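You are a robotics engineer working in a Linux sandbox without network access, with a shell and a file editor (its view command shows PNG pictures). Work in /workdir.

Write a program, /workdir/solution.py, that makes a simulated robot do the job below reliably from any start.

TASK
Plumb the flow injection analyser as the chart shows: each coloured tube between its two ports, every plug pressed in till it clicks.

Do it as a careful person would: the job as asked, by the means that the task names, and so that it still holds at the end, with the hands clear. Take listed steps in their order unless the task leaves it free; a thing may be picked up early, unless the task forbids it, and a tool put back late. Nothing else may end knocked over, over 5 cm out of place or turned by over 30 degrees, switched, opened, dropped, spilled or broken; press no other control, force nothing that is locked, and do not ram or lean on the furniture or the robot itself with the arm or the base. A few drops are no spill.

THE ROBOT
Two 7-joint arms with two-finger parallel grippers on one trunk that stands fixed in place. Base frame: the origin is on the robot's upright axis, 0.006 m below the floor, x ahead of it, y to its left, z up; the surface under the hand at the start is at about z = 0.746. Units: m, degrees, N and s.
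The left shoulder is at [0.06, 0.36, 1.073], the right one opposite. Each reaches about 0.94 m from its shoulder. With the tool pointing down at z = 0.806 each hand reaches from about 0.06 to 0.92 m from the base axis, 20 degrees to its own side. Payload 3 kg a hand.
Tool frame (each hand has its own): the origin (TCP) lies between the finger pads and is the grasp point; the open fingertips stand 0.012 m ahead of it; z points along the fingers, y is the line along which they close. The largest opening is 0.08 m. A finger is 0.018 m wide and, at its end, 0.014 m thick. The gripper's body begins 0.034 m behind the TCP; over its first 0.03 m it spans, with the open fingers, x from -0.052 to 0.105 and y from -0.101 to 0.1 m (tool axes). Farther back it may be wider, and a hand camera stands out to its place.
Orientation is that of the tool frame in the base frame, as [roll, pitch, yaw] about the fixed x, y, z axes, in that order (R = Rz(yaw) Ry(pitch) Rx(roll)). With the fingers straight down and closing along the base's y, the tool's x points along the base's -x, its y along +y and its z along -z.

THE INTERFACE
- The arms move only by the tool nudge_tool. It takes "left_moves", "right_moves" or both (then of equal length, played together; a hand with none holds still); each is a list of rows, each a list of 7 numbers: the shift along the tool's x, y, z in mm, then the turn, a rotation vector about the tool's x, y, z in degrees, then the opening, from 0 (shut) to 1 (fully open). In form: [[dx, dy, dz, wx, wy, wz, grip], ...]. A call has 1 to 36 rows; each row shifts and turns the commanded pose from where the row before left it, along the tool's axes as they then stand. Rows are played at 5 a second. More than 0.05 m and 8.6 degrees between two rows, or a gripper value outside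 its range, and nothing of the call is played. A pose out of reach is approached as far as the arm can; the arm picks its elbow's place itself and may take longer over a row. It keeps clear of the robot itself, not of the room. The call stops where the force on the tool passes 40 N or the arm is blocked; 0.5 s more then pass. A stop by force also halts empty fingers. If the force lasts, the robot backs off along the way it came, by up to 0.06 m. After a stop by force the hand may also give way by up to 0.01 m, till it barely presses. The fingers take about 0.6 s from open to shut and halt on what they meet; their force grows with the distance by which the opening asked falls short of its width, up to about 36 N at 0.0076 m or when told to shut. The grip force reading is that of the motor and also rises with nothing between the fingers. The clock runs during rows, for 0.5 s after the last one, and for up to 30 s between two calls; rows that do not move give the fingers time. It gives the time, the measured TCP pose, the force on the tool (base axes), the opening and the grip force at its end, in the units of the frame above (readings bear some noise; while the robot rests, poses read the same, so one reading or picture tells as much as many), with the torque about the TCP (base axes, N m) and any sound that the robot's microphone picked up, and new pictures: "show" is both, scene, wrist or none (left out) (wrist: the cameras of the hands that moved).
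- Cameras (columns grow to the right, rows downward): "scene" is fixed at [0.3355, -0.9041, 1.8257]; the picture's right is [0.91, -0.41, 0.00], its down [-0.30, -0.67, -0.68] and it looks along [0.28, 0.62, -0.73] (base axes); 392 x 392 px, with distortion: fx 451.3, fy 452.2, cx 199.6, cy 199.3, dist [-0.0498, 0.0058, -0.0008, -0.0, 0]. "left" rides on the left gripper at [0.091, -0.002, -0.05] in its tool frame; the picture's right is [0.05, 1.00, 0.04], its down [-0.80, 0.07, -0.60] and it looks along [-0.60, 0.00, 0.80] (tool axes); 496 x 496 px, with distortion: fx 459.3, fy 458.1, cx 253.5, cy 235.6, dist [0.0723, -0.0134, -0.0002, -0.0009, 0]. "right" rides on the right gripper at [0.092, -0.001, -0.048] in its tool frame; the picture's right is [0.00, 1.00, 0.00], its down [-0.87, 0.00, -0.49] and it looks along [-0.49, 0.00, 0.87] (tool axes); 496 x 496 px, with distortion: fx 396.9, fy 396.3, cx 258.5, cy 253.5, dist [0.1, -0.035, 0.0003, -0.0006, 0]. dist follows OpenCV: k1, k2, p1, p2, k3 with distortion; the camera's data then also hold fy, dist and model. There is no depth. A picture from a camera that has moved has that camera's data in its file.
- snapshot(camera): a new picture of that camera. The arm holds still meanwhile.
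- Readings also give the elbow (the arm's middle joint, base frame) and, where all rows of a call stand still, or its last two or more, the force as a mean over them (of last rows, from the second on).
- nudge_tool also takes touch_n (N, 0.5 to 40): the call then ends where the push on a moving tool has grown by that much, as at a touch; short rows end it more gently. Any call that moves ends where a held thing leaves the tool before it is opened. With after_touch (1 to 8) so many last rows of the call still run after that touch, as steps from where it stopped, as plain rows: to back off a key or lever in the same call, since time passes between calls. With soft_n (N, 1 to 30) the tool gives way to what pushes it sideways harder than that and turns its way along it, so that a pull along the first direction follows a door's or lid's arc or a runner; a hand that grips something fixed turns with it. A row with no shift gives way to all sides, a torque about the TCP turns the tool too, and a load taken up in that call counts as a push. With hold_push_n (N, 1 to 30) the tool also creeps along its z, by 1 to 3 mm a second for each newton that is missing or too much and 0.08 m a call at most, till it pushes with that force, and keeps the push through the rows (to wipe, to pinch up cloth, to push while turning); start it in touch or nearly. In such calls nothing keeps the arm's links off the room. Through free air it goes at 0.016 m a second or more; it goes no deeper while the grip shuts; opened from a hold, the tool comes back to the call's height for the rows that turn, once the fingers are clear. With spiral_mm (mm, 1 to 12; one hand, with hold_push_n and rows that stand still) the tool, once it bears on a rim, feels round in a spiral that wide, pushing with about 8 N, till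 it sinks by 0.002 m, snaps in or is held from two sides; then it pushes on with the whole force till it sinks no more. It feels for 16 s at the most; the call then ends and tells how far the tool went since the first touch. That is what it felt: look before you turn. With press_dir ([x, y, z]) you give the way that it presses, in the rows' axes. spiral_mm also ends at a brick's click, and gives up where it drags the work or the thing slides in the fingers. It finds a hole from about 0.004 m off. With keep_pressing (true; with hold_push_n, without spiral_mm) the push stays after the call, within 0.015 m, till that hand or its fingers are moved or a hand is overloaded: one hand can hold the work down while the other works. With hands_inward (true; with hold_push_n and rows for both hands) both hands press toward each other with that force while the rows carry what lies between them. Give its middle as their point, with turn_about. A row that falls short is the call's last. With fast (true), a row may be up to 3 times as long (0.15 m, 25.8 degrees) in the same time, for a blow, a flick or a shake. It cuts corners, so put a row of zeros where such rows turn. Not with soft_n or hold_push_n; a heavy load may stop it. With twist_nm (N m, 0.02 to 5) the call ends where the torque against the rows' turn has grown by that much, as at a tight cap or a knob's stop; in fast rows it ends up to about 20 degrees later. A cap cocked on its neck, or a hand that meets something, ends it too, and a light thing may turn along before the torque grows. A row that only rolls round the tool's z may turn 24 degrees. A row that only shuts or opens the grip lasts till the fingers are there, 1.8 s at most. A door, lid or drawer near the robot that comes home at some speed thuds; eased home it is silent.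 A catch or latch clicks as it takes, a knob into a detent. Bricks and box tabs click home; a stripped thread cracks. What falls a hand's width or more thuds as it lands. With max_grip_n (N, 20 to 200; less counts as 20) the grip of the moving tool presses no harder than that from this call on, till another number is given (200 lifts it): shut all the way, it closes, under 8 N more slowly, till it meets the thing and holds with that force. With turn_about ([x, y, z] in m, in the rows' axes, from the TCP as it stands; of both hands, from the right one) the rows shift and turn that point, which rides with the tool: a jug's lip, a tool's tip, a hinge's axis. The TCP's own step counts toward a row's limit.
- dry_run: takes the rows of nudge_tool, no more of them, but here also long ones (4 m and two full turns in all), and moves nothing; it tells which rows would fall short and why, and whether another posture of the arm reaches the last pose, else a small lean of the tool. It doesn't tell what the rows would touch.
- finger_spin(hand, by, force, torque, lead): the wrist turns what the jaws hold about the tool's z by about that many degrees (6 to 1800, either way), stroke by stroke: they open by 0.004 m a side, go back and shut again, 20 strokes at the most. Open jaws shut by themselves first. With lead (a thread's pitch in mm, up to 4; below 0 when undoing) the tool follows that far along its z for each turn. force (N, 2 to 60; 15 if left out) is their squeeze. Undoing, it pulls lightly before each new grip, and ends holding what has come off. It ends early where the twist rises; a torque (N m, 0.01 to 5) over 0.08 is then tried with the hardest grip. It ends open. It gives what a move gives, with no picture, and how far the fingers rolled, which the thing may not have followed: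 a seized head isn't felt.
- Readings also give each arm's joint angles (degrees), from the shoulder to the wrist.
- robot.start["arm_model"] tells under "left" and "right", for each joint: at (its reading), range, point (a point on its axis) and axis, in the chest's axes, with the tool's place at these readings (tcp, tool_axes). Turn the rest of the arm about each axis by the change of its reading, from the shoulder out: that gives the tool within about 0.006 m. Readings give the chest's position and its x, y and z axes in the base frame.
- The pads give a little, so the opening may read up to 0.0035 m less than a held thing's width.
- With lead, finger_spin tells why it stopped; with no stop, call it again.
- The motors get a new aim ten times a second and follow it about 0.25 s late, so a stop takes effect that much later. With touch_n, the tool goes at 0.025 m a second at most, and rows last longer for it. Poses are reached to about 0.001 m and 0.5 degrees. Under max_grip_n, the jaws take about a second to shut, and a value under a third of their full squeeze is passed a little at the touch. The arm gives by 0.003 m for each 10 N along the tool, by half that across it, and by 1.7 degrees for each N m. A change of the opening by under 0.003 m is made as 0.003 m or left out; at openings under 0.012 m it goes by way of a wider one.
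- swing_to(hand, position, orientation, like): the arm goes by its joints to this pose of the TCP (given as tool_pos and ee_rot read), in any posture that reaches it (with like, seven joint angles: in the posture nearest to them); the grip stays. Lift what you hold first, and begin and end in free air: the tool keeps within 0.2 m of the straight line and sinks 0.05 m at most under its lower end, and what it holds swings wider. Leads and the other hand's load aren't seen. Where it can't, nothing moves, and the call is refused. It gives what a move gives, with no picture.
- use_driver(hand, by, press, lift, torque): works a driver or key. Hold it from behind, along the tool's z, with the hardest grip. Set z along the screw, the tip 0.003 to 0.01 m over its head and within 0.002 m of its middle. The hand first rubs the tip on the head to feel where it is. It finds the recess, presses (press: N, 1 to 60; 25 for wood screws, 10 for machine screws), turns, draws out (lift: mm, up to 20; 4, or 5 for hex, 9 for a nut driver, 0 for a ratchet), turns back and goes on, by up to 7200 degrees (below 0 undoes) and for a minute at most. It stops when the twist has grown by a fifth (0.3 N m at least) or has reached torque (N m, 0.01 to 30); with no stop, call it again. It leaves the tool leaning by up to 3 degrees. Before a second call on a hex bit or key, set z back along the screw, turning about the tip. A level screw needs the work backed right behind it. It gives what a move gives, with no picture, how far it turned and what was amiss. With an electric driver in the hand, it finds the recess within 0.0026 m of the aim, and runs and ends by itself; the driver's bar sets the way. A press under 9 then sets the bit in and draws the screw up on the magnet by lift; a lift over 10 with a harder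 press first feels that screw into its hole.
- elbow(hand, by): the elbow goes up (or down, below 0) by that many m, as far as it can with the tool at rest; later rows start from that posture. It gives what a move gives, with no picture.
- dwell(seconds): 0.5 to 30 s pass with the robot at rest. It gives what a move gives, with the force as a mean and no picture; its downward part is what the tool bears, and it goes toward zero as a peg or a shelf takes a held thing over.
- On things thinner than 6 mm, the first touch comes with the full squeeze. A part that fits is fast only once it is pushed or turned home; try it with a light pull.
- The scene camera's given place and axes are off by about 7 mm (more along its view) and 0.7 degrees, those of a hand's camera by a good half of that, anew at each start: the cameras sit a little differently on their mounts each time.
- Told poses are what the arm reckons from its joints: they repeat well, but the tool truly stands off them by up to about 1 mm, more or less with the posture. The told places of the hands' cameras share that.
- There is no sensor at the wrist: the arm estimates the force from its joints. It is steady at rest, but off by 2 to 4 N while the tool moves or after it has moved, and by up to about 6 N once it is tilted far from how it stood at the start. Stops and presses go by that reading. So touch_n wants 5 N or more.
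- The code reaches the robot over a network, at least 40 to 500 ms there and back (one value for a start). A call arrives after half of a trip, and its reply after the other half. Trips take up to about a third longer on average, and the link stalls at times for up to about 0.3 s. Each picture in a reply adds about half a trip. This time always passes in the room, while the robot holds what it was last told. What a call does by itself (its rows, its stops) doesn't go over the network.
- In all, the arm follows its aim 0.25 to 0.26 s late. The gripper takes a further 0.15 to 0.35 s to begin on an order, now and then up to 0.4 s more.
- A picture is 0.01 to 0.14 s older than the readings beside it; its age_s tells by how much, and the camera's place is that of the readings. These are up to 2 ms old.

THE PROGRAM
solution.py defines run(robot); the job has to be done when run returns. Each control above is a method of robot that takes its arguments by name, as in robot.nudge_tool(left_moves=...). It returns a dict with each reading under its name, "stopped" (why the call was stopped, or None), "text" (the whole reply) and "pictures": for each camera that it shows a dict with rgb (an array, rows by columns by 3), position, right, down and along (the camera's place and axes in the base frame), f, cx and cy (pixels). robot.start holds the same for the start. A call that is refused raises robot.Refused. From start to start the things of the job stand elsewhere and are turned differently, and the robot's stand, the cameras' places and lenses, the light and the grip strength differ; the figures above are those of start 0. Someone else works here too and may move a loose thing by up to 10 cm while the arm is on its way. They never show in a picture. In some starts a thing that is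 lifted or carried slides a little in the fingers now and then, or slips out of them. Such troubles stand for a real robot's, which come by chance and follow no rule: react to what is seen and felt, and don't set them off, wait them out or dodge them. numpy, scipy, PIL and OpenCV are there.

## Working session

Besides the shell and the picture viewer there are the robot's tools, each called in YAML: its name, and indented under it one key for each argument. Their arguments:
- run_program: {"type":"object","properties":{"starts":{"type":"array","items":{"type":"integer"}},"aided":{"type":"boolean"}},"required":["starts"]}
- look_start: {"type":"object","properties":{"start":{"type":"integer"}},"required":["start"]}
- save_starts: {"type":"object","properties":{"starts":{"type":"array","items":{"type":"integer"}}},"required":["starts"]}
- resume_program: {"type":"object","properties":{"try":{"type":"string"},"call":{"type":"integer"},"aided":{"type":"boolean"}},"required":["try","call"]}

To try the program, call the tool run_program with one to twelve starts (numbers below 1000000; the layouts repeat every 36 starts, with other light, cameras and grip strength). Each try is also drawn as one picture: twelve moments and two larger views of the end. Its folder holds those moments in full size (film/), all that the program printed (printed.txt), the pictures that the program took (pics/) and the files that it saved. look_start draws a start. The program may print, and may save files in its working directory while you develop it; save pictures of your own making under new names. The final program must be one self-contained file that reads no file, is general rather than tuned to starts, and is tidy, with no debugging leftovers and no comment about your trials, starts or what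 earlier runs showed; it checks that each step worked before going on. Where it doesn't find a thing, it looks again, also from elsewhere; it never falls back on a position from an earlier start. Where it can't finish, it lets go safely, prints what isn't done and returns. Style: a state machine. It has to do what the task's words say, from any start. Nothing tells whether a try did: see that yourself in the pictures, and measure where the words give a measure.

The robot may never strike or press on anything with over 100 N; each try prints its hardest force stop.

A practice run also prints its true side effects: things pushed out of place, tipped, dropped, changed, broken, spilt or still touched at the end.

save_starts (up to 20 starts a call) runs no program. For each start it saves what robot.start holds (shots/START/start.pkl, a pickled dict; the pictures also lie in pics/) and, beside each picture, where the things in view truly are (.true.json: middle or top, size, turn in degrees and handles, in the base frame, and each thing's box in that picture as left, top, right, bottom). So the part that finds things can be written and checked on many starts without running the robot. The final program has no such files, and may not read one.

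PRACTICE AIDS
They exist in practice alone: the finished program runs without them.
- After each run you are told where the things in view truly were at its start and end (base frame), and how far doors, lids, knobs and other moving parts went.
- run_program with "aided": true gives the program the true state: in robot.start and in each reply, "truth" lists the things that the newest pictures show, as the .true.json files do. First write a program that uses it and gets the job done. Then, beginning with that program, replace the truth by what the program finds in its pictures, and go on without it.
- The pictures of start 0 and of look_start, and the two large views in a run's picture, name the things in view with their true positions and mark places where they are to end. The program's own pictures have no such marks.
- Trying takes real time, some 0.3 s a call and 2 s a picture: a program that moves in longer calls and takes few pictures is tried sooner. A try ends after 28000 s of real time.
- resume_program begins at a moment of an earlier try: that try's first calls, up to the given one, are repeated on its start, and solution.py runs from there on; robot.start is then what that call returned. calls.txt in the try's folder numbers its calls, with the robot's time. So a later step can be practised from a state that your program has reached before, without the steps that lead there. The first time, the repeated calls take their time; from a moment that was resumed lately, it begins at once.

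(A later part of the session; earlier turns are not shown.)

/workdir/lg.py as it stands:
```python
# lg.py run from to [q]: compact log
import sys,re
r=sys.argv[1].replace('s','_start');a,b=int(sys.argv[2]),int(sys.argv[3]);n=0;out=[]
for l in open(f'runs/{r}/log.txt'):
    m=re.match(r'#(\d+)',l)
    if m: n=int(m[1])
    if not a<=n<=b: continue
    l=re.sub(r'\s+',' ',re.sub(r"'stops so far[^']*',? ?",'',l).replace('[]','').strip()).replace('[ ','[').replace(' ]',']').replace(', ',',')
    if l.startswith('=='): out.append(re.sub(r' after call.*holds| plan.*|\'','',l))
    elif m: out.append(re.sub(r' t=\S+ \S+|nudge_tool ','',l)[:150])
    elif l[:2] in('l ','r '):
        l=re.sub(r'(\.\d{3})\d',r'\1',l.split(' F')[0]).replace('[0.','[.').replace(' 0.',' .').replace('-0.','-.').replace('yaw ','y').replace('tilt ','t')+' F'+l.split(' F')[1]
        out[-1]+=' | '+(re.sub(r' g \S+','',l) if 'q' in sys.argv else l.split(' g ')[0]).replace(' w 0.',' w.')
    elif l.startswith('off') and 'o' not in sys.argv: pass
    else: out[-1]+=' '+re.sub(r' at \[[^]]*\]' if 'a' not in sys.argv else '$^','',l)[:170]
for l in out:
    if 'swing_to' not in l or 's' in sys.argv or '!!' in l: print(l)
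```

View /workdir/v/a.png

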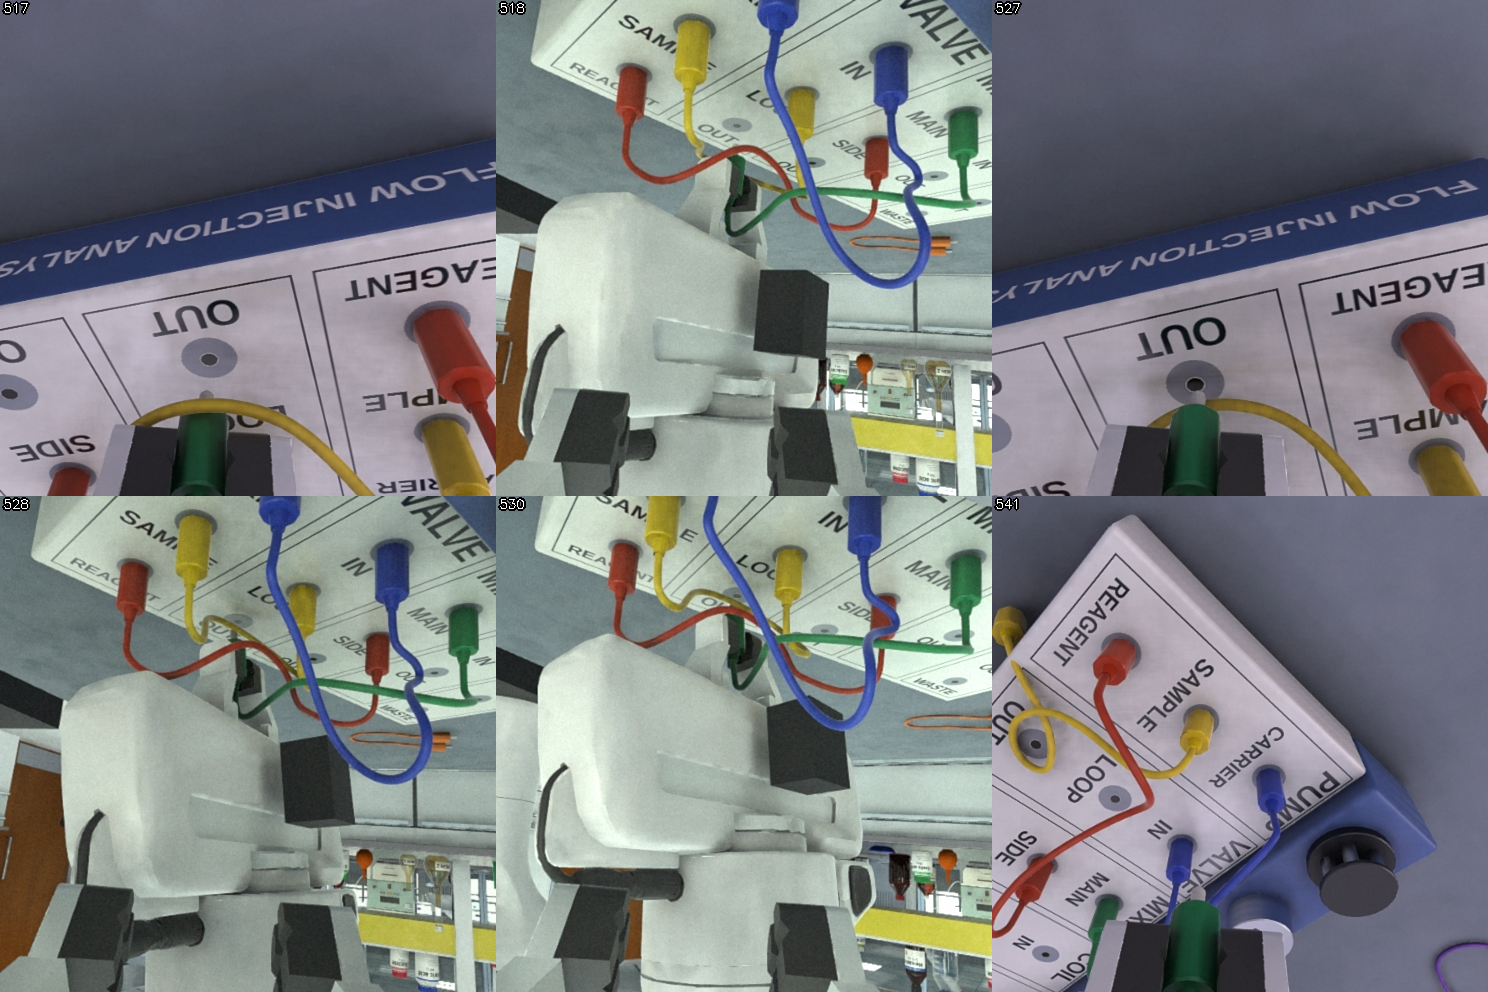

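```bash
cd /workdir && for f in runs/0[23]*_start*/log.txt; do awk -v f=${f:5:13} '/^== /{s=$2" "$3} /heard: pop/{print f,$1,s}' $f; done | grep -v "unplug" | head -40; python lg.py 035s33 445 660 | grep "==\|fit\|!!\|pop\|thud" | cut -c1-260 | head -70
```

```text
020_start19/l #714 purple hand_over
035_start47/l #539 green bring_second
035_start47/l #638 green pick
035_start47/l #641 green hand_over
035_start47/l #685 green pick
035_start47/l #2466 green pick
#449 look left fit44 hang v[449,447] 0.92 [0.93 0.93] d=[0. 0. 0.] lean=[-0. -0.] tilt 6.4 TRUE err [0.6 -0.1 1.7] tilt 8
#454 look left fit45 swung v[454,452] 0.90 [0.88 0.92] d=[-0.3 -0.5 0.8] lean=[-2.5 -0.2] tilt 6.8 TRUE err [1. -0.4 1.9] tilt 8
== green bring_first {right: (rear,[-0.0,-0.0,-10.5],-90),left: (front,[4.9,0.0,14.6],12)}
#462 6 | l [.683 .147 .937] y-74 t48.0 F[-1.8,-3.7,-1.8] w.0125 | r [.720 .039 .858] y75 t.0 F[0.2,-1.2,2.3] w.0008 !! green,bring_first: the tube has slipped
== green take_stock {right: (rear,[-0.0,-0.0,-10.5],-90),left: (front,[4.9,0.0,14.6],12)}
== green hand_over {left: (front,[4.9,0.0,14.6],12)}
#470 look right fit46 locate v[470] 0.85 [0.89] d=[3.2 -1. -3.2] lean=[-9. 1.5] tilt 49.1 TRUE err [-0. -5.2 7.3] tilt 52
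#473 look right fit47 locate v[473,470] 0.70 [0.9 0.7] d=[-1.3 1.1 7.9] lean=[2.7 -1.2] tilt 52.0 TRUE err [0.2 -0.2 -0.4] tilt 52
== green catch {right: (rear,[-0.0,-0.0,-11.9],-90)}
#483 look left fit48 hang v[483,481] 0.49 [0.4 0.63] d=[0. 0. 0.] lean=[0. -0.] tilt 63.8 TRUE err [5.7 20.9 -244.6] tilt 36
#488 look left fit49 swung v[488,486] 0.19 [0.32 0.11] d=[-3.9 7.1 4.] lean=[11.1 -5.9] tilt 71.3 TRUE err [5.4 18.1 -253.] tilt 36
#492 look left fit50 swung v[492,490] 0.18 [0.31 0.1] d=[-0.9 7.1 6.5] lean=[7.4 -6.8] tilt 71.5 TRUE err [3. 21. -253.8] tilt 36
#496 look left fit51 swung v[496,494] 0.19 [0.32 0.1] d=[-2.1 7.2 4.3] lean=[5.7 -6.8] tilt 71.3 TRUE err [5.1 19.7 -253.] tilt 36 !! green,catch: the hanging plug has swung away
== green take_stock {right: (rear,[-0.0,-0.0,-11.9],-90)}
== green catch {right: (rear,[-0.0,-0.0,-11.9],-90)}
#504 look left fit52 hang v[504,502] 0.47 [0.4 0.55] d=[0. 0. 0.] lean=[-0. -0.] tilt 59.0 TRUE err [7.1 23.9 -246.2] tilt 36
#509 look left fit53 swung v[509,507] 0.19 [0.5 0.03] d=[-14.3 -9.8 8.3] lean=[5.1 -7.6] tilt 67.8 TRUE err [-7.6 11.5 -245.7] tilt 36
#513 look left fit54 swung v[513,511] 0.20 [0.52 0.03] d=[-16. -10.1 6.5] lean=[4.9 -7.8] tilt 67.9 TRUE err [-6.5 9.4 -244.9] tilt 36
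#517 look left fit55 swung v[517,515] 0.19 [0.48 0.03] d=[-14.9 -9.8 5.6] lean=[-0.7 -9.6] tilt 68.0 TRUE err [-5.5 10. -244.5] tilt 36 !! green,catch: the hanging plug has swung away
== green take_stock {right: (rear,[-0.0,-0.0,-11.9],-90)}
== green catch {right: (rear,[-0.0,-0.0,-11.9],-90)}
#525 look left fit56 hang v[525,523] 0.47 [0.49 0.51] d=[0. 0. 0.] lean=[0. -0.] tilt 60.3 TRUE err [9.4 31.4 -247.9] tilt 36
#530 look left fit57 swung v[530,528] 0.35 [0.23 0.53] d=[5.2 2.8 -4.4] lean=[-6.5 2.] tilt 54.3 TRUE err [15.7 30.6 -244.4] tilt 36
#534 look left fit58 swung v[534,532] 0.36 [0.22 0.64] d=[6.9 4.8 -5.8] lean=[16.4 7.9] tilt 67.8 TRUE err [19.1 30.7 -243.5] tilt 36
#538 look left fit59 swung v[538,536] 0.36 [0.25 0.54] d=[4.6 3.3 -4.4] lean=[-7.4 2.1] tilt 53.6 TRUE err [15.8 30.2 -245.] tilt 36 !! green,catch: the hanging plug has swung away
== green take_stock {right: (rear,[-0.0,-0.0,-11.9],-90)}
== green put_down {right: (rear,[-0.0,-0.0,-11.9],-90)}
== green pick {}
#550 look right fit60 lying v[550] 0.59 [0.56] d=[0. 0. 0.] lean=[-0. -0.] tilt 88.9 TRUE err [149.8 120.1 -68.] tilt 13
#553 look right fit61 locate v[553,550] 0.20 [0.06 0.55] d=[0.5 -0.1 0.2] lean=[4.8 -1.4] tilt 93.7 TRUE err [-13.1 -30.7 -10.3] tilt 23 !! green,pick: the tube has been moved
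== green take_stock {}
== green pick {}
#560 look right fit62 lying v[560] 0.74 [0.44] d=[0. 0. 0.] lean=[0. 0.] tilt 89.2 TRUE err [7.3 35.7 -74.9] tilt 17
#563 look right fit63 locate v[563,560] 0.27 [0.11 0.44] d=[2.2 1.3 1.] lean=[-2. -1.9] tilt 87.3 TRUE err [8.6 -9.7 -7.7] tilt 24 !! green,pick: the tube has been moved
== green take_stock {}
== green pick {}
#570 look right fit64 lying v[570] 0.76 [0.46] d=[0. 0. 0.] lean=[0. 0.] tilt 90.0 TRUE err [-11.3 30.7 -75.] tilt 14
#573 look right fit65 locate v[573,570] 0.27 [0.1 0.46] d=[0.6 0.4 0.2] lean=[-0.8 -0.3] tilt 89.1 TRUE err [10.7 -8.7 -9.4] tilt 24 !! green,pick: the tube has been moved
== green take_stock {}
== green pick {}
#580 look right !! green,pick: the tube isn't where it seemed to lie
== green take_stock {}
== green search {}
== green pick {}
#588 look right !! green,pick: the tube isn't where it seemed to lie
== green take_stock {}
== green search {}
== green pick {}
#602 look right !! green,pick: the tube isn't where it seemed to lie
== green take_stock {}
== green search {}
#606 26 ['heard: thud,thud'] | l [.523 .520 1.188] y-0 t19.9 F[-0.1,-2.3,-0.6] w.0798 | r [.527 -.506 1.186] y0 t18.9 F[1.2,-3.2,-0.4] w.0794
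== green pick {}
#614 look right fit66 lying v[614] 1.14 [0.84] d=[0. 0. 0.] lean=[0. -0.] tilt 89.5 TRUE err [-0.4 -0.2 0.2] tilt 90 fit67 lying v[614] 1.06 [0.77] d=[0. 0. 0.] lean=[-0. 0.] tilt 94.7 TRUE err [-0.2 1. -1.5] tilt 102
#617 look right fit68 locate v[617,614] 0.90 [0.98 0.82] d=[-0.1 0.2 0.] lean=[0.3 0.4] tilt 89.8 TRUE err [-0.3 -0.3 0.1] tilt 90
== green hand_over {right: (front,[5.8,-0.0,14.1],5)}
#626 look left fit69 locate v[626] 0.81 [0.82] d=[1. -0.2 -1.5] lean=[0.7 1.1] tilt 58.9 TRUE err [0.2 0.6 1.9] tilt 58
#629 look left fit70 locate v[629,626] 0.85 [0.94 0.8] d=[-1.4 -0.2 1.6] lean=[-1.1 -0.8] tilt 57.6 TRUE err [0. -0.6 -0.5] tilt 58
== green catch {left: (rear,[0.0,0.0,-9.5],-90)}
#640 look right fit71 hang v[640,638] 0.83 [0.82 0.85] d=[0. 0. 0.] lean=[-0. 0.] tilt 16.0 TRUE err [-0.3 0.2 0.5] tilt 15
#645 look right fit72 swung v[645,643] 0.87 [0.85 0.9] d=[1.2 -0. 1.6] lean=[-2.8 -0.5] tilt 14.8 TRUE err [-0.4 -0.1 0.] tilt 15
== green bring_first {left: (rear,[0.0,0.0,-9.5],-90),right: (front,[4.9,0.0,14.6],12)}
== green line_up {left: (rear,[0.0,0.0,-9.5],-90),right: (front,[4.9,0.0,14.6],12)}
#658 4 to port [-0.93 0.02 -12.51] room 29.9 | r [.722 -.075 .901] y92 t39.1 F[-1.3,-2.3,1.0] w.0125 anchor True [-0.23 -0.06 0.] anchor True [1.3 -0.06 0.] anchor True [1.6 0.64 0.] fit73 locate v[654,655,657] 0.68 [0.74 0.61 0.68] d=[0. 0.2 0.3] lean=[1.7 -0
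```

```bash
cd /workdir && python lg.py 035s212 730 800 | grep "==\|fit\|!!\|pop\|thud" | cut -c1-420 | head -40
```

```text
== purple release {right: (rear,[0.5,-0.1,-9.8],-90)}
== purple rise {}
== purple next_tube {}
== black pick {}
#741 look right fit71 lying v[741] 0.58 [0.55] d=[0. 0. 0.] lean=[-0. 0.] tilt 95.2 fit72 lying v[741] 0.49 [0.46] d=[0. 0. 0.] lean=[0. 0.] tilt 84.8
#745 look right fit73 locate v[745,741] 0.36 [0.36 0.45] d=[4.7 -1. -0.8] lean=[-12.1 -0.5] tilt 72.6 !! black,pick: the tube has been moved
== black take_stock {}
== black pick {}
#753 look right fit74 lying v[753] 0.70 [0.64] d=[0. 0. 0.] lean=[0. 0.] tilt 87.1
#756 look right fit75 locate v[756,753] 0.16 [0.11 0.7] d=[4.4 3.6 -3.4] lean=[-15.3 7.1] tilt 71.7 !! black,pick: the tube has been moved
== black take_stock {}
== black pick {}
#763 look right !! black,pick: the tube isn't where it seemed to lie
== black take_stock {}
== black search {}
== black pick {}
#771 look right !! black,pick: the tube isn't where it seemed to lie
== black take_stock {}
== black search {}
== black pick {}
#781 look left fit76 lying v[781] 0.97 [0.69] d=[0. 0. 0.] lean=[0. -0.] tilt 91.9 !! black,pick: the tube can't be reached
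== black take_stock {}
== black pick {}
#788 look right fit77 lying v[788] 1.05 [0.87] d=[0. 0. 0.] lean=[-0. 0.] tilt 93.1
== black catch {right: (tube,[9.7,0.0,-2.6],-15)}
```

```bash
cd /workdir && ls && wc -l src/* && cat src/i_job.py
```

```text
build.py
e1.py
e2.py
e3.py
e4.py
ed.py
fake.py
fin.py
fin2.py
fk.sh
fs.sh
hv.py
lg.py
me.py
mf.py
mont.py
mp.py
mr.py
mv.py
mz.py
off.py
old
pd.py
pics
pr.py
pv.py
runs
see.py
sheet.py
shots
solution.py
sq.py
src
start0
t1.py
t2.py
t27.py
t3.py
t32.py
t_an.py
t_anc.py
t_b.py
t_b1.py
t_b2.py
t_comp.py
t_cr2.py
t_cross.py
t_dims.py
t_gap.py
t_grip.py
t_h2.py
t_hang.py
t_ho.py
t_hook.py
t_kin.py
t_lay.py
t_le.py
t_lu.py
t_lying.py
t_mir.py
t_mir2.py
t_null.py
t_ob.py
t_panel.py
t_peek.py
t_pinch.py
t_pk.py
t_plan.py
t_pr4.py
t_pr5.py
t_pr6.py
t_press.py
t_press2.py
t_press3.py
t_reg.py
t_sh.py
t_sp.py
t_tail.py
t_tail2.py
t_v.py
t_veil.py
t_veil2.py
t_veil3.py
t_way.py
tab.py
th.py
tl.py
to.py
tp.py
tq.py
tr.py
tv.py
v
vl.py
why.py
x1.py
x2.py
x3.py
x4.py
x5.py
x6.py
   168 src/a_base.py
   156 src/b_panel.py
    88 src/c_colour.py
   359 src/d_plug.py
    78 src/e_kin.py
    97 src/f_body.py
   256 src/g_rig.py
   166 src/h_plan.py
   826 src/i_job.py
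   108 src/z_debug.py
  2302 total
# ---------------------------------------------------------------- the job

IN_FINGERS = ((0.002, 0.0006, 0.002, 6, 1.5), (0.0035, 0.001, 0.0045, 20, 2.5))  # as gripped, and if it has slid
ON_TABLE = ((0.0015, 0.002, 0.002, 6, 6), (0.007, 0.004, 0.004, 25, 8))  # lying flat, and if it is propped up
HOVER = 0.012  # the tip's height over the port while it is looked at
SETBACKS_A_TUBE, ROUNDS, TRIES_A_STEP, TRIES_A_PORT, STROKES_A_PORT = 12, 4, 3, 2, 6
TIME_LIMIT = 6000.0  # seconds, after which no further tube is begun
LIGHT_PUSH, CATCH_PUSH, FULL_PUSH = 11.0, 17.0, 31.0  # newtons
DEEP = 0.005  # a tip this far in has passed its port's catch
FINGER_ROOM = 0.004  # how near to the panel the fingertips may come while they press
PICK_OPENING = 0.025
SOLES = np.array([[(x, y * way, 7) for x in range(-9, 10, 3) for y in range(11, 29, 3)]
                  for way in (-1, 1)]) / 1000  # what the fingertips cover at that opening
OUTWARD_GIVE = 0.29  # an arm that is pushed up also gives away from its shoulder, by this share

# Ways out of a tube's loop: the pull allowed, the fitter's step along its x and y, and the helper's swing.
SIDESTEPS = ((8, 0.035, 0, 12), (9, 0, 0, -25), (10, 0.01, 0.025, 30), (11, 0.01, -0.025, -35),
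             (13, -0.03, 0, 30), (16, 0, 0, 0))


class Job:
    """The state machine. Each state is a method that gives the next one."""

    def __init__(self, robot):
        self.rig = Rig(robot)
        self.panel = None
        self.palettes, self.links, self.lying, self.decoys, self.fumbles = {}, {}, {}, [], []
        self.queue, self.progress = [], {}
        self.colour, self.plans, self.plan = None, {}, None
        self.holds, self.seated, self.seat = {}, [], None
        self.setbacks, self.streaks = [], Counter()
        self.misses, self.strokes, self.blocked = 0, [], False

    def run(self):
        state = self.survey
        while state is not None:
            state = self.step(state)

    def step(self, state):
        name, pops = state.__name__, self.rig.pops
        self.rig.whim = 1.5 * self.setbacks.count(name)
        try:
            following = state()
            self.streaks[name] = 0
        except (Setback, ValueError) as setback:  # the latter from a fit that has nothing to go by
            print(f"{self.colour or 'analyser'}, {name}: {setback}")
            self.setbacks.append(name)
            self.streaks[name] += TRIES_A_STEP if isinstance(setback, BadGrip) else 1
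            following = self.take_stock
        if self.rig.pops > pops and len(self.seated) == 1 and state != self.draw_back:
            self.seated.clear()
            following = self.take_stock
        return following if following is None or len(self.setbacks) < 2 * SETBACKS_A_TUBE else self.finish

    # ------------------------------------------------------------ helpers

    def cruise(self):
        """A height at which a hanging tube passes over everything."""
        return self.rig.floor + 0.37

    def rest(self, hand):
        return Pose(np.array([0.5, 0.36 * SIDE[hand], self.cruise()]), fingers_down(-40 * SIDE[hand]))

    def witness(self, view, colour=None, kind=Witness):
        return kind(view, self.palettes[view.hand], colour or self.colour, self.panel.scale)

    def held_plug(self, hand):
        return self.rig.pose(hand).then(self.holds[hand].grip.inverse())

    def grips(self, hand, hold):
        """Whether the jaws stand as they should with this hold."""
        if hold.kind == "tube":
            return 0.0003 < self.rig.width(hand) < 0.006
        return -0.0035 < self.rig.width(hand) - 2 * BODY_RADIUS * self.panel.scale < 0.002

    def check_grips(self):
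        if not all(self.grips(hand, hold) for hand, hold in self.holds.items()):
            raise Setback("the tube has slipped")

    def measure_grip(self, hand, views, slack=0.0007, kinds=(Witness,)):
        """Finds the plug in this hand's fingers anew, with whichever kind of witness suits each view."""
        self.check_grips()
        guess = self.held_plug(hand)
        juries = itertools.product(*([self.witness(view, kind=kind) for kind in kinds] for view in views))
        fit = max((locate(witnesses, guess, IN_FINGERS, slack) for witnesses in juries),
                  key=lambda fit: fit.score - angle_between(fit.plug.R[:, 2], guess.R[:, 2]) / 200)
        if fit.score < 0.3:
            raise Setback("the plug doesn't show in the fingers")
        self.holds[hand] = self.holds[hand]._replace(grip=fit.plug.inverse().then(self.rig.pose(hand)))

    def close_on(self, hand, hold):
        self.rig.jaws(hand, SHUT)
        if not self.grips(hand, hold):
            raise Setback(f"the jaws closed to {1000 * self.rig.width(hand):.1f} mm")
        self.holds[hand] = hold

    def let_go(self, hand, opening):
        self.holds.pop(hand, None)
        self.rig.jaws(hand, opening)

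    def withdraw(self, hand):
        """Opens a hand and draws it back from whatever it is near, if there is room for that."""
        rig = self.rig
        self.let_go(hand, max(rig.asked[hand], WIDE))
        pose = rig.pose(hand)
        if pose.p[2] < rig.floor + 0.15 or norm(pose.p - rig.pose(OTHER[hand]).p) < 0.25:
            with contextlib.suppress(Setback):
                rig.go(*({hand: pose.backed(back).shifted([0, aside * SIDE[hand], up])} for back, aside, up in
                         ((0.08, 0, 0), (0.05, 0.03, 0), (0, 0, 0.08), (0.03, 0, 0), (0, 0.06, 0.03))))

    def carry(self, goals, vias=None):
        """Travels with a tube that is fast at both ends, neither pulling it taut nor winding it round the fingers."""
        rig, plan = self.rig, self.plan
        tether = min(TETHER, *(hold.hang - 0.03 for hold in self.holds.values()))

        def excess(poses):
            ends = [poses[hand].then(hold.grip.inverse()).p for hand, hold in self.holds.items()]
            ends += [self.planner.seated(port, 0).p for port in self.seated]
            wound = 0.0
            if plan.fitter in self.holds and self.holds[plan.fitter].kind == "rear":
                x, y, _ = max(poses[plan.fitter].into(ends), key=norm)
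                wound = x - 0.3 * abs(y) - 0.015
            return np.array([norm(ends[0] - ends[-1]) - tether, wound])

        now = rig.stance().poses
        most = np.max([(0.0, 0.0), excess(now), excess({**now, **goals})], axis=0) + 0.006
        rig.travel(goals, vias=vias, allowed=lambda poses: all(excess(poses) < most))
        self.check_grips()

    def view_of(self, hand, target, yaw, lean, distance):
        """Takes the camera to look at a target, as near to this way as is easy; the other hand rests."""
        rig, other = self.rig, OTHER[hand]
        options = [(abs(off) / 60 + abs(more) / 20, rig.aimed(hand, target, yaw + off, lean + more, distance))
                   for off in (0, -25, 25, -50, 50, -90, 90, -135, 135, 180) for more in (0, -15, 15)]
        pose = rig.cheapest(options, lambda pose: rig.strain({hand: pose, other: self.rest(other)}))[1]
        if pose is None:
            raise Setback("no place to look from")
        rig.asked[hand] = FULL_OPENING
        rig.travel({hand: pose, other: self.rest(other)}, rig.floor + 0.2)
        return rig.look(hand)

    def overviews(self, x, y, lean, distance):
        """Both cameras look at their own side of the table."""
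        rig = self.rig
        rig.asked = dict.fromkeys(HANDS, FULL_OPENING)
        rig.travel({hand: rig.aimed(hand, [x, y * SIDE[hand], rig.floor], 0, lean, distance) for hand in HANDS})
        return [rig.look(hand) for hand in HANDS]

    def lying_plugs(self, witness, decoys=()):
        screens = [thing for name, thing in self.rig.room.items() if name not in (*HANDS, "housing")]
        return find_lying(witness, self.panel, screens, decoys)

    def note_lying(self, views):
        """Notes where the tubes that are still to be fitted lie in these views."""
        for colour in self.unfinished():
            found = max((self.lying_plugs(self.witness(view, colour), self.decoys) for view in views),
                        key=lambda fits: sum(fit.score - SURE for fit in fits))
            if found:
                self.lying[colour] = np.mean([fit.plug.backed(0.02).p for fit in found], axis=0)

    def unfinished(self):
        return [colour for colour in COLOURS if len(self.progress.get(colour, ())) < 2]

    def free_ports(self):
        return [port for port in PORTS if not any(port in seated for seated in self.progress.values())]

    def plugged_places(self):
        return np.reshape([self.panel.port(port) for port in PORTS if port not in self.free_ports()], (-1, 3))

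    @property
    def planner(self):
        return Planner(self.rig, self.panel, self.plugged_places())

    def set_panel(self, panel):
        self.panel, self.rig.floor = panel, panel.table
        self.rig.room.update(analyser_parts(panel))

    def follow_panel(self, view):
        """The analyser is light and may slide, so its place is taken anew from this view."""
        self.set_panel(track(view, self.panel, self.free_ports()))

    # ------------------------------------------------------------ looking round

    def survey(self):
        """Finds the analyser and sets the cameras right on its ports."""
        rig = self.rig
        views = self.overviews(0.66, 0.27 - 0.03 * (len(self.setbacks) % 4), 20, 0.6)
        panel = find_panel(views, rig.floor + PANEL_HEIGHT)
        if panel is None:
            views.append(self.view_of(HANDS[len(self.setbacks) % 2], [0.66, 0.0, rig.floor], 0, 20, 0.55))
            panel = find_panel(views[-1:], rig.floor + PANEL_HEIGHT) or find_panel(views, rig.floor + PANEL_HEIGHT)
        if panel is None:
            raise Setback("the analyser doesn't show")
        for hand in HANDS:
            for yaw, lean, distance in ((0, 15, 0.36), (-85, 40, 0.3), (-165, 15, 0.3)):
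                views.append(self.view_of(hand, panel.pose.p, yaw * SIDE[hand], lean, distance))
        for _ in range(2):
            panel, fixes, miss = calibrate(views, panel)
        if miss > 0.5:
            raise Setback("the views of the ports disagree")
        for view in views:
            view.correct(fixes[view.hand])
        rig.fixes = fixes
        self.set_panel(panel)
        self.palettes = {hand: Palette([view for view in views if view.hand == hand], panel) for hand in HANDS}
        return self.study_chart

    def study_chart(self):
        """Reads which ports each tube joins, and sees what stands beside the chart."""
        for hand, aside in itertools.product(HANDS[::-1], (0.0, -0.13, 0.13)):
            target = [0.97, self.panel.pose.p[1] + aside, self.panel.table + 0.13]
            view = self.view_of(hand, target, -12 * SIDE[hand], 45, 0.62)
            chart = read_chart(view, self.palettes[hand], self.panel)
            if chart is not None:
                break
        else:
            raise Setback("the chart can't be read")
        links, pose, half = chart
        room = self.rig.room
        room["chart"] = Body.block(pose, -half - 0.01, half + 0.01)
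        known = [thing for name, thing in room.items() if name not in HANDS]
        room.update({view.hand: find_standing(view, self.panel.table, known)
                     for view in self.overviews(0.98, 0.43, 38, 0.7)})
        self.links = links
        self.queue = ROUNDS * sorted(links, key=lambda colour: np.dot(np.sum(links[colour], axis=0), [1, 0.1]))
        return self.next_tube

    def search(self):
        """Looks all over the table for the tube."""
        places = [(0.66, 0.27, 20, 0.6), (0.48, 0.2, 5, 0.5), (0.6, 0.48, 15, 0.55), (0.82, 0.22, 28, 0.55)]
        for place in np.roll(places, -len(self.setbacks), axis=0):
            self.note_lying(self.overviews(*place))
            if self.colour in self.lying:
                return self.pick
        raise Setback("the tube doesn't show anywhere")

    def inspect(self):
        """Looks whether a port that had its plug stands empty again."""
        self.colour, self.seated = None, []
        views = [self.view_of(hand, self.panel.pose.out([0, 0.05 * SIDE[hand], 0]), yaw * SIDE[hand], lean, 0.38)
                 for hand in HANDS for yaw, lean in ((0, 35), (-80, 30))]
        for seated in self.progress.values():
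            seated[:] = [port for port in seated
                         if sum(shows_empty(view, self.panel.port(port), self.panel.scale) for view in views) < 2]
        return self.next_tube if self.waiting() else self.finish

    # ------------------------------------------------------------ choosing the next step

    def waiting(self):
        return [colour for colour in self.queue if colour in self.unfinished() and self.rig.reply["time"] < TIME_LIMIT]

    def next_tube(self):
        self.setbacks, self.streaks, self.decoys, self.fumbles, self.plan = [], Counter(), [], [], None
        if not self.waiting():
            return self.inspect
        self.colour = self.waiting()[0]
        self.queue.remove(self.colour)
        self.seated = self.progress.setdefault(self.colour, [])
        self.plans = {hand: self.planner.link(hand, self.links[self.colour]) for hand in HANDS}
        if all(plan.seats is None for plan in self.plans.values()):
            print(f"{self.colour}: its ports are out of reach")
            return self.next_tube
        return self.choose

    def rear_slant(self, hold, plan):
        """The slant, as near to the planned one as can be, at which the fitter gets at a plug held like this."""
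        offered = slant_of(hold.grip)
        return float(np.clip(plan.seats[len(self.seated)].slant, offered - 42, offered - 5))

    def can_offer(self, hand, hold, plan):
        """Whether this hold lets the plan's fitter take the plug from behind."""
        off = abs(self.rear_slant(hold, plan) - plan.seats[len(self.seated)].slant)
        return hand == plan.helper and hold.kind == "front" and off < (20 if self.seated else 2.5)
< truncated lines 388-664 >
...       rig.go(*({fitter: tool.backed(short)} for short in np.arange(0, 0.006, 0.0007)), pace=SLOW)
        self.close_on(fitter, Hold("rear", grip.backed(-tool.into(rig.pose(fitter).p)[2]), 0.18))
        self.let_go(helper, WIDE)
        rig.move(helper, rig.pose(helper).backed(0.03).shifted(0.03 * plug.R[:, 2]), STEADY)
        return self.choose

    def sight_offered(self, views, planned):
        """The offered plug's pose, if it is near enough to the planned one."""
        kinds = (Witness, GlossWitness) if self.colour == "black" else (Witness,)
        self.measure_grip(self.plan.helper, views, kinds=kinds)
        held = self.held_plug(self.plan.helper)
        if angle_between(held.R[:, 2], planned.R[:, 2]) > 12:
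            raise Setback("the plug has turned in the fingers")
        if way_round([self.witness(view) for view in views], held) < BACK_TO_FRONT:
            raise Setback("the plug is held back to front")
        return Pose(held.p, frame(held.R[:, 2], planned.R[:, 0]))

    # ------------------------------------------------------------ at the ports

    def pressing(self, seat):
        """The fitter's pose when the plug, as it lies in the fingers, is home."""
        return self.planner.seated(seat.port, seat.yaw).then(self.holds[self.plan.fitter].grip)

    def over_port(self, height):
        """The fitter's pose that holds its plug upright with the tip this high over its port."""
        return self.pressing(self.seat).shifted((height + TIP_LENGTH * self.panel.scale) * UP)

    def tip_to_port(self):
        tip = self.held_plug(self.plan.fitter).backed(-(BODY_HALF + TIP_LENGTH) * self.panel.scale)
        return self.panel.port(self.seat.port) - tip.p

    def fingers_near_panel(self):
        return fingertips_height(self.rig.pose(self.plan.fitter)) < self.panel.z + FINGER_ROOM

    def take_seat(self, helping):
        """Fixes how the fitter stands over its next port; gives what `helping` finds for the helper then."""
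        rig, fitter, planned = self.rig, self.plan.fitter, self.plan.seats[len(self.seated)]
        found = {}

        def strain(seat):
            cost = rig.strain({fitter: self.pressing(seat)})
            if cost < np.inf:
                more, found[seat] = helping(self.pressing(seat))
                cost += max(more - 1.0, 0.0)
            return cost

        options = [(abs(off) / 40, planned._replace(yaw=planned.yaw + off)) for off in range(-60, 61, 15)]
        self.seat = rig.cheapest(options, strain)[1]
        if self.seat is None:
            raise Setback("the port can't be reached with this grip")
        return found[self.seat]

    def come_down(self, helper_pose):
        """From high over the port, both hands go down to where the port now is."""
        rig, plan = self.rig, self.plan
        was = self.panel.port(self.seat.port)
        self.follow_panel(rig.look(plan.fitter))
        moved = self.panel.port(self.seat.port) - was
        if norm(moved) > 0.015:
            return self.choose
        self.carry({plan.fitter: self.over_port(0.05), plan.helper: helper_pose.shifted(moved + 0.038 * UP)})
        rig.go({plan.fitter: self.over_port(HOVER), plan.helper: helper_pose.shifted(moved)}, pace=SLOW)
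        return self.line_up

    def bring_first(self):
        """Both hands carry the tube to its first port."""
        plan = self.plan
        first, second = plan.seats
        _, waiting = self.take_seat(functools.partial(
            self.planner.meeting, plan.fitter, self.holds[plan.helper].grip, second.slant, first.port))
        high = {plan.fitter: self.over_port(HOVER + 0.12), plan.helper: waiting.shifted(0.12 * UP)}
        self.carry(high, self.side_by_side(plan.fitter, high))
        return self.come_down(waiting)

    def bring_second(self):
        """The fitter carries the free plug round the seated one to its port, and the helper goes to watch."""
        rig, plan = self.rig, self.plan
        watching = self.take_seat(functools.partial(self.planner.lookout, plan.fitter))
        first, second = self.panel.port(self.seated[0]), self.panel.port(self.seat.port)
        rise = np.sqrt(max(TETHER ** 2 - norm(second - first) ** 2, 0))
        high = self.over_port(np.clip(rise, 0.05, 0.11))
        aside = watching.shifted([0, -0.08 * SIDE[plan.fitter], 0.06])
        chain, start = rig.chains[plan.fitter], rig.pose(plan.fitter)
        parts = np.linspace(0, 1, int(abs(chain.yaw(high) - chain.yaw(start)) / 80) + 3)[1:-1]
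        orbit = [Pose(first - 0.04 * heading(chain.yaw(pose)) + 0.14 * UP, pose.R)
                 for pose in chain.way(start, high, parts)]
        self.carry({plan.fitter: high, plan.helper: aside}, [{plan.fitter: pose, plan.helper: aside} for pose in orbit])
        return self.come_down(watching)

    def peek(self):
        """A view of the port from a little beside the helper's place, past what may hide it from there."""
        rig, helper = self.rig, self.plan.helper
        place, poses = self.panel.port(self.seat.port), rig.stance().poses
        options = [(-abs(swing) / 5 - 50 * lift,
                    Pose(place + lift * UP, turn(UP, swing)).then(poses[helper].shifted(-place)))
                   for swing in (-10, 10, -5, 5, 0) for lift in (0.015, 0.0)]
        pose = rig.cheapest(options, lambda pose: rig.strain({**poses, helper: pose}))[1] or poses[helper]
        rig.go({helper: pose}, {helper: poses[helper]}, pace=SLOW)
        view = rig.look(helper)
        rig.follow({helper: poses[helper]}, SLOW)
        return view

    def line_up(self):
        """Both cameras see the plug and the ports together; the plug is set upright at its port's mouth."""
        rig, plan = self.rig, self.plan
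        views = [rig.look(plan.fitter), rig.look(plan.helper), self.peek()]
        self.follow_panel(views[0])
        place = self.panel.port(self.seat.port)
        ports = sorted(self.free_ports(), key=lambda port: norm(self.panel.port(port) - place))
        anchored = [anchor(view, self.panel, ports) for view in views]
        others = sorted(set(TINTS) - set(self.unfinished()))
        kind = functools.partial(PortWitness, others=others)
        self.measure_grip(plan.fitter, views, 0.0003 if all(anchored) else 0.0007, [kind])
        aways = [find_crossing([self.witness(view, colour) for view in views[:2]], place, self.held_plug(plan.fitter))
                 for colour in others]
        aways = [away for away in aways if away is not None] + [90.0] * self.blocked
        self.blocked = False
        if aways and len(self.strokes) < STROKES_A_PORT:
            self.strokes.append(aways[0])
            return self.brush
        rig.move(plan.fitter, self.over_port(0.006), 0.003)
        for gain in (0.7, 0.5, 0.4, 0.4, 0.3):
            rig.shift(plan.fitter, self.tip_to_port() * [gain, gain, 0] - CREEP * UP, SLOW)
        return self.press

    def brush(self):
        """Another tube lies over the port: the plug comes down beside it and pushes it away."""
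        rig, plan = self.rig, self.plan
        place, waiting = self.panel.port(self.seat.port), rig.pose(plan.helper)
        plugs = self.plugged_places()
        away = heading(self.strokes[-1] + (0, 180, 45, -45)[(len(self.strokes) - 1) % 4])
        for reach, height in ((0.0, 0.05), (-0.016, 0.05), (-0.016, 0.001), (0.03, 0.001), (0.0, 0.005)):
            shifts = [shift for shift in np.linspace(reach * away, 0, 9) if all(norm(plugs - place - shift) > 0.03)]
            poses = {plan.fitter: self.over_port(height), plan.helper: waiting.shifted(max(height - HOVER, 0) * UP)}
            rig.go(*({hand: pose.shifted(shift) for hand, pose in poses.items()} for shift in shifts),
                   pace=SLOW, touch_n=12)
        return self.line_up

    def press(self):
        """Presses straight down till the plug clicks, or gives up if it stands on the rim or on a tube."""
        rig, hand = self.rig, self.plan.fitter
        clicks, past_catch = rig.clicks, False
        start = aim = rig.pose(hand).p
        inward, depths = unit((rig.chains[hand].points[0] - start) * [1, 1, 0]), [self.tip_to_port()[2]] * 2
        for _ in range(20):
            depth, push = self.tip_to_port()[2], rig.force(hand)[2]
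            gain, sinking = depth - depths[-1], depth > max(0.0012 - 0.0015 * self.misses, depths[-2] + 0.00025)
            most = FULL_PUSH if sinking else LIGHT_PUSH
            if rig.clicks > clicks or push > most or past_catch and gain < 0.0009 or self.fingers_near_panel():
                break
            depths.append(depth)
            past_catch = push > CATCH_PUSH and depth > DEEP and gain > 0.0014
            give = rig.pose(hand).p[2] - aim[2]
            step = 0.001 if give < 0.001 else 0.0025
            ahead = start + inward * OUTWARD_GIVE * (give + 0.5 * step) * (give >= 0.001)
            ahead[2] = aim[2] - step
            aim = rig.pose(hand).p if rig.shift(hand, ahead - aim, 0.0013) else ahead
        rig.shift(hand, np.append(start[:2], rig.pose(hand).p[2]) - aim, 0.003)
        return self.release if rig.clicks > clicks else self.draw_back

    def draw_back(self):
        """No click came: the plug is lifted off for another try. If it was well in, a tube lies under it."""
        rig, hand = self.rig, self.plan.fitter
        slid = self.fingers_near_panel()
        self.blocked = bool(self.tip_to_port()[2] > DEEP and not slid)
        self.misses = 0 if slid else (self.misses + 1) % TRIES_A_PORT
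        rig.shift(hand, 0.025 * UP, 0.003)
        if slid:
            raise BadGrip("the plug has slid up in the fingers")
        if not self.misses:
            raise Setback("the plug doesn't go in")
        rig.move(hand, self.over_port(HOVER))
        return self.line_up

    def release(self):
        rig, hand = self.rig, self.plan.fitter
        self.seated.append(self.seat.port)
        self.misses, self.strokes = 0, []
        self.let_go(hand, AJAR)
        rig.shift(hand, 0.024 * UP, SLOW)
        rig.jaws(hand, 0.04)
        return self.rise

    def rise(self):
        """The fitter goes up gently. If a tube holds it, it sinks, narrows its jaws and steps aside.

        The tube in hand may hang over the fitter's cable box, so the helper then swings its end past that box.
        """
        rig, hand = self.rig, self.plan.fitter
        start, waiting = rig.pose(hand), rig.pose(self.plan.helper)
        behind = wrap(bearing(-start.R[:, 0]) - bearing(waiting.p - start.p))
        for pull, x, y, past in SIDESTEPS:
            with contextlib.suppress(Setback):
                rig.go(*({hand: rig.pose(hand).at_height(start.p[2] + lift)} for lift in (0.11, 0.07, 0.03, 0.0)),
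                       touch_n=pull)
                return self.choose
            low = start.at_height(max(start.p[2], rig.pose(hand).p[2] - 0.025))
            rig.shift(hand, (low.p[2] - rig.pose(hand).p[2]) * UP, 0.003)
            rig.jaws(hand, 0.014)
            swing, parts = behind + past * np.copysign(1, behind), (1, 0.75, 0.5)
            orbit = [Pose(start.p + turn(UP, part * swing) @ (waiting.p - start.p), waiting.R) for part in parts]
            for choices in ([{helper: pose} for helper in self.holds for pose in orbit],
                            [{hand: low.shifted(part * start.R @ [x, y, 0])} for part in parts]):
                with contextlib.suppress(Setback):
                    rig.go(*choices, touch_n=6)
        raise Setback("the hand is caught")

    # ------------------------------------------------------------ going back a step, and the end

    def unplug(self):
        """The tube's other end is loose, so the seated plug is drawn out to begin anew with it in hand."""
        self.plan = self.plan or min(self.plans.values(), key=lambda plan: plan.cost)
        rig, hand, port = self.rig, self.plan.fitter, self.seated[0]
        witness = self.witness(self.view_of(hand, self.panel.port(port), 0, 5, 0.3))
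        self.follow_panel(witness.view)
        yaws = range(0, 360, 15)
        rays = np.array([[radius * heading(yaw) + (0.03 + radius) * UP for radius in (0.012, 0.016, 0.02)]
                         for yaw in yaws])
        tube = witness.view.sample(self.panel.port(port) + rays, witness.image)[..., 0].mean(1)
        facing = yaws[tube.argmax()]
        seat = min((self.planner.seat(hand, port, facing + way) for way in (0, 180)), key=lambda pair: pair[0])[1]
        if seat is None:
            raise Setback("the seated plug can't be reached")
        grip = rear_grip(seat.slant)
        tool = self.planner.seated(port, seat.yaw).then(grip)
        rig.asked[hand] = 0.026
        rig.travel({hand: tool.shifted(0.1 * UP)}, rig.floor + 0.2)
        rig.move(hand, tool.shifted(0.02 * UP))
        rig.shift(hand, tool.p - rig.pose(hand).p, 0.002, touch_n=12)
        if self.setbacks.count("unplug") > 1:
            self.seated.clear()
        self.close_on(hand, Hold("rear" if abs(wrap(seat.yaw - facing)) < 50 else "body", grip, 0.18))
        self.seated.clear()
        rig.shift(hand, 0.03 * UP, 0.003)
        rig.move(hand, tool.shifted(0.12 * UP), STEADY)
        return self.choose

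    def put_down(self):
        """Lays the held end down: on a free part of the table, or close by if the other end is seated."""
        rig = self.rig
        if len(self.holds) == 2:
            return self.change_hands
        hand, = self.holds
        if self.seated:
            with contextlib.suppress(Setback):
                rig.go(*({hand: rig.pose(hand).at_height(self.panel.z + height)} for height in (0.05, 0.07, 0.1)),
                       pace=SLOW)
        else:
            taken = np.array([*self.lying.values(), *map(self.panel.port, PORTS)])
            spots = level_grid((0.54, 0.72), (0.2, 0.45), rig.floor + 0.04, 0.04).reshape(-1, 3) * [1, SIDE[hand], 1]
            spot = Pose(spots[cdist(spots, taken).min(1).argmax()], fingers_down(-90 * SIDE[hand]))
            along = 0.08 * SIDE[hand] * EY
            rig.travel({hand: spot.shifted(0.23 * UP - along), OTHER[hand]: self.rest(OTHER[hand])}, self.cruise())
            rig.move(hand, spot.shifted(along), STEADY)
            self.lying[self.colour] = spot.p - 0.035 * UP
        self.withdraw(hand)
        return self.choose

    def finish(self):
        """Lets go, takes the hands clear and tells what is left undone."""
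        rig = self.rig
        with contextlib.suppress(Setback):
            if len(self.holds) == 2:
                self.withdraw(self.plan.helper)
            if self.holds:
                self.put_down()
        for hand in HANDS:
            with contextlib.suppress(Setback):
                self.withdraw(hand)
        with contextlib.suppress(Setback):
            rig.travel({hand: self.rest(hand) for hand in HANDS}, rig.floor + 0.25)
        missing = self.unfinished()
        print("not plumbed: " + ", ".join(missing) if missing else "all tubes are plumbed")


def run(robot):
    Job(robot).run()
```

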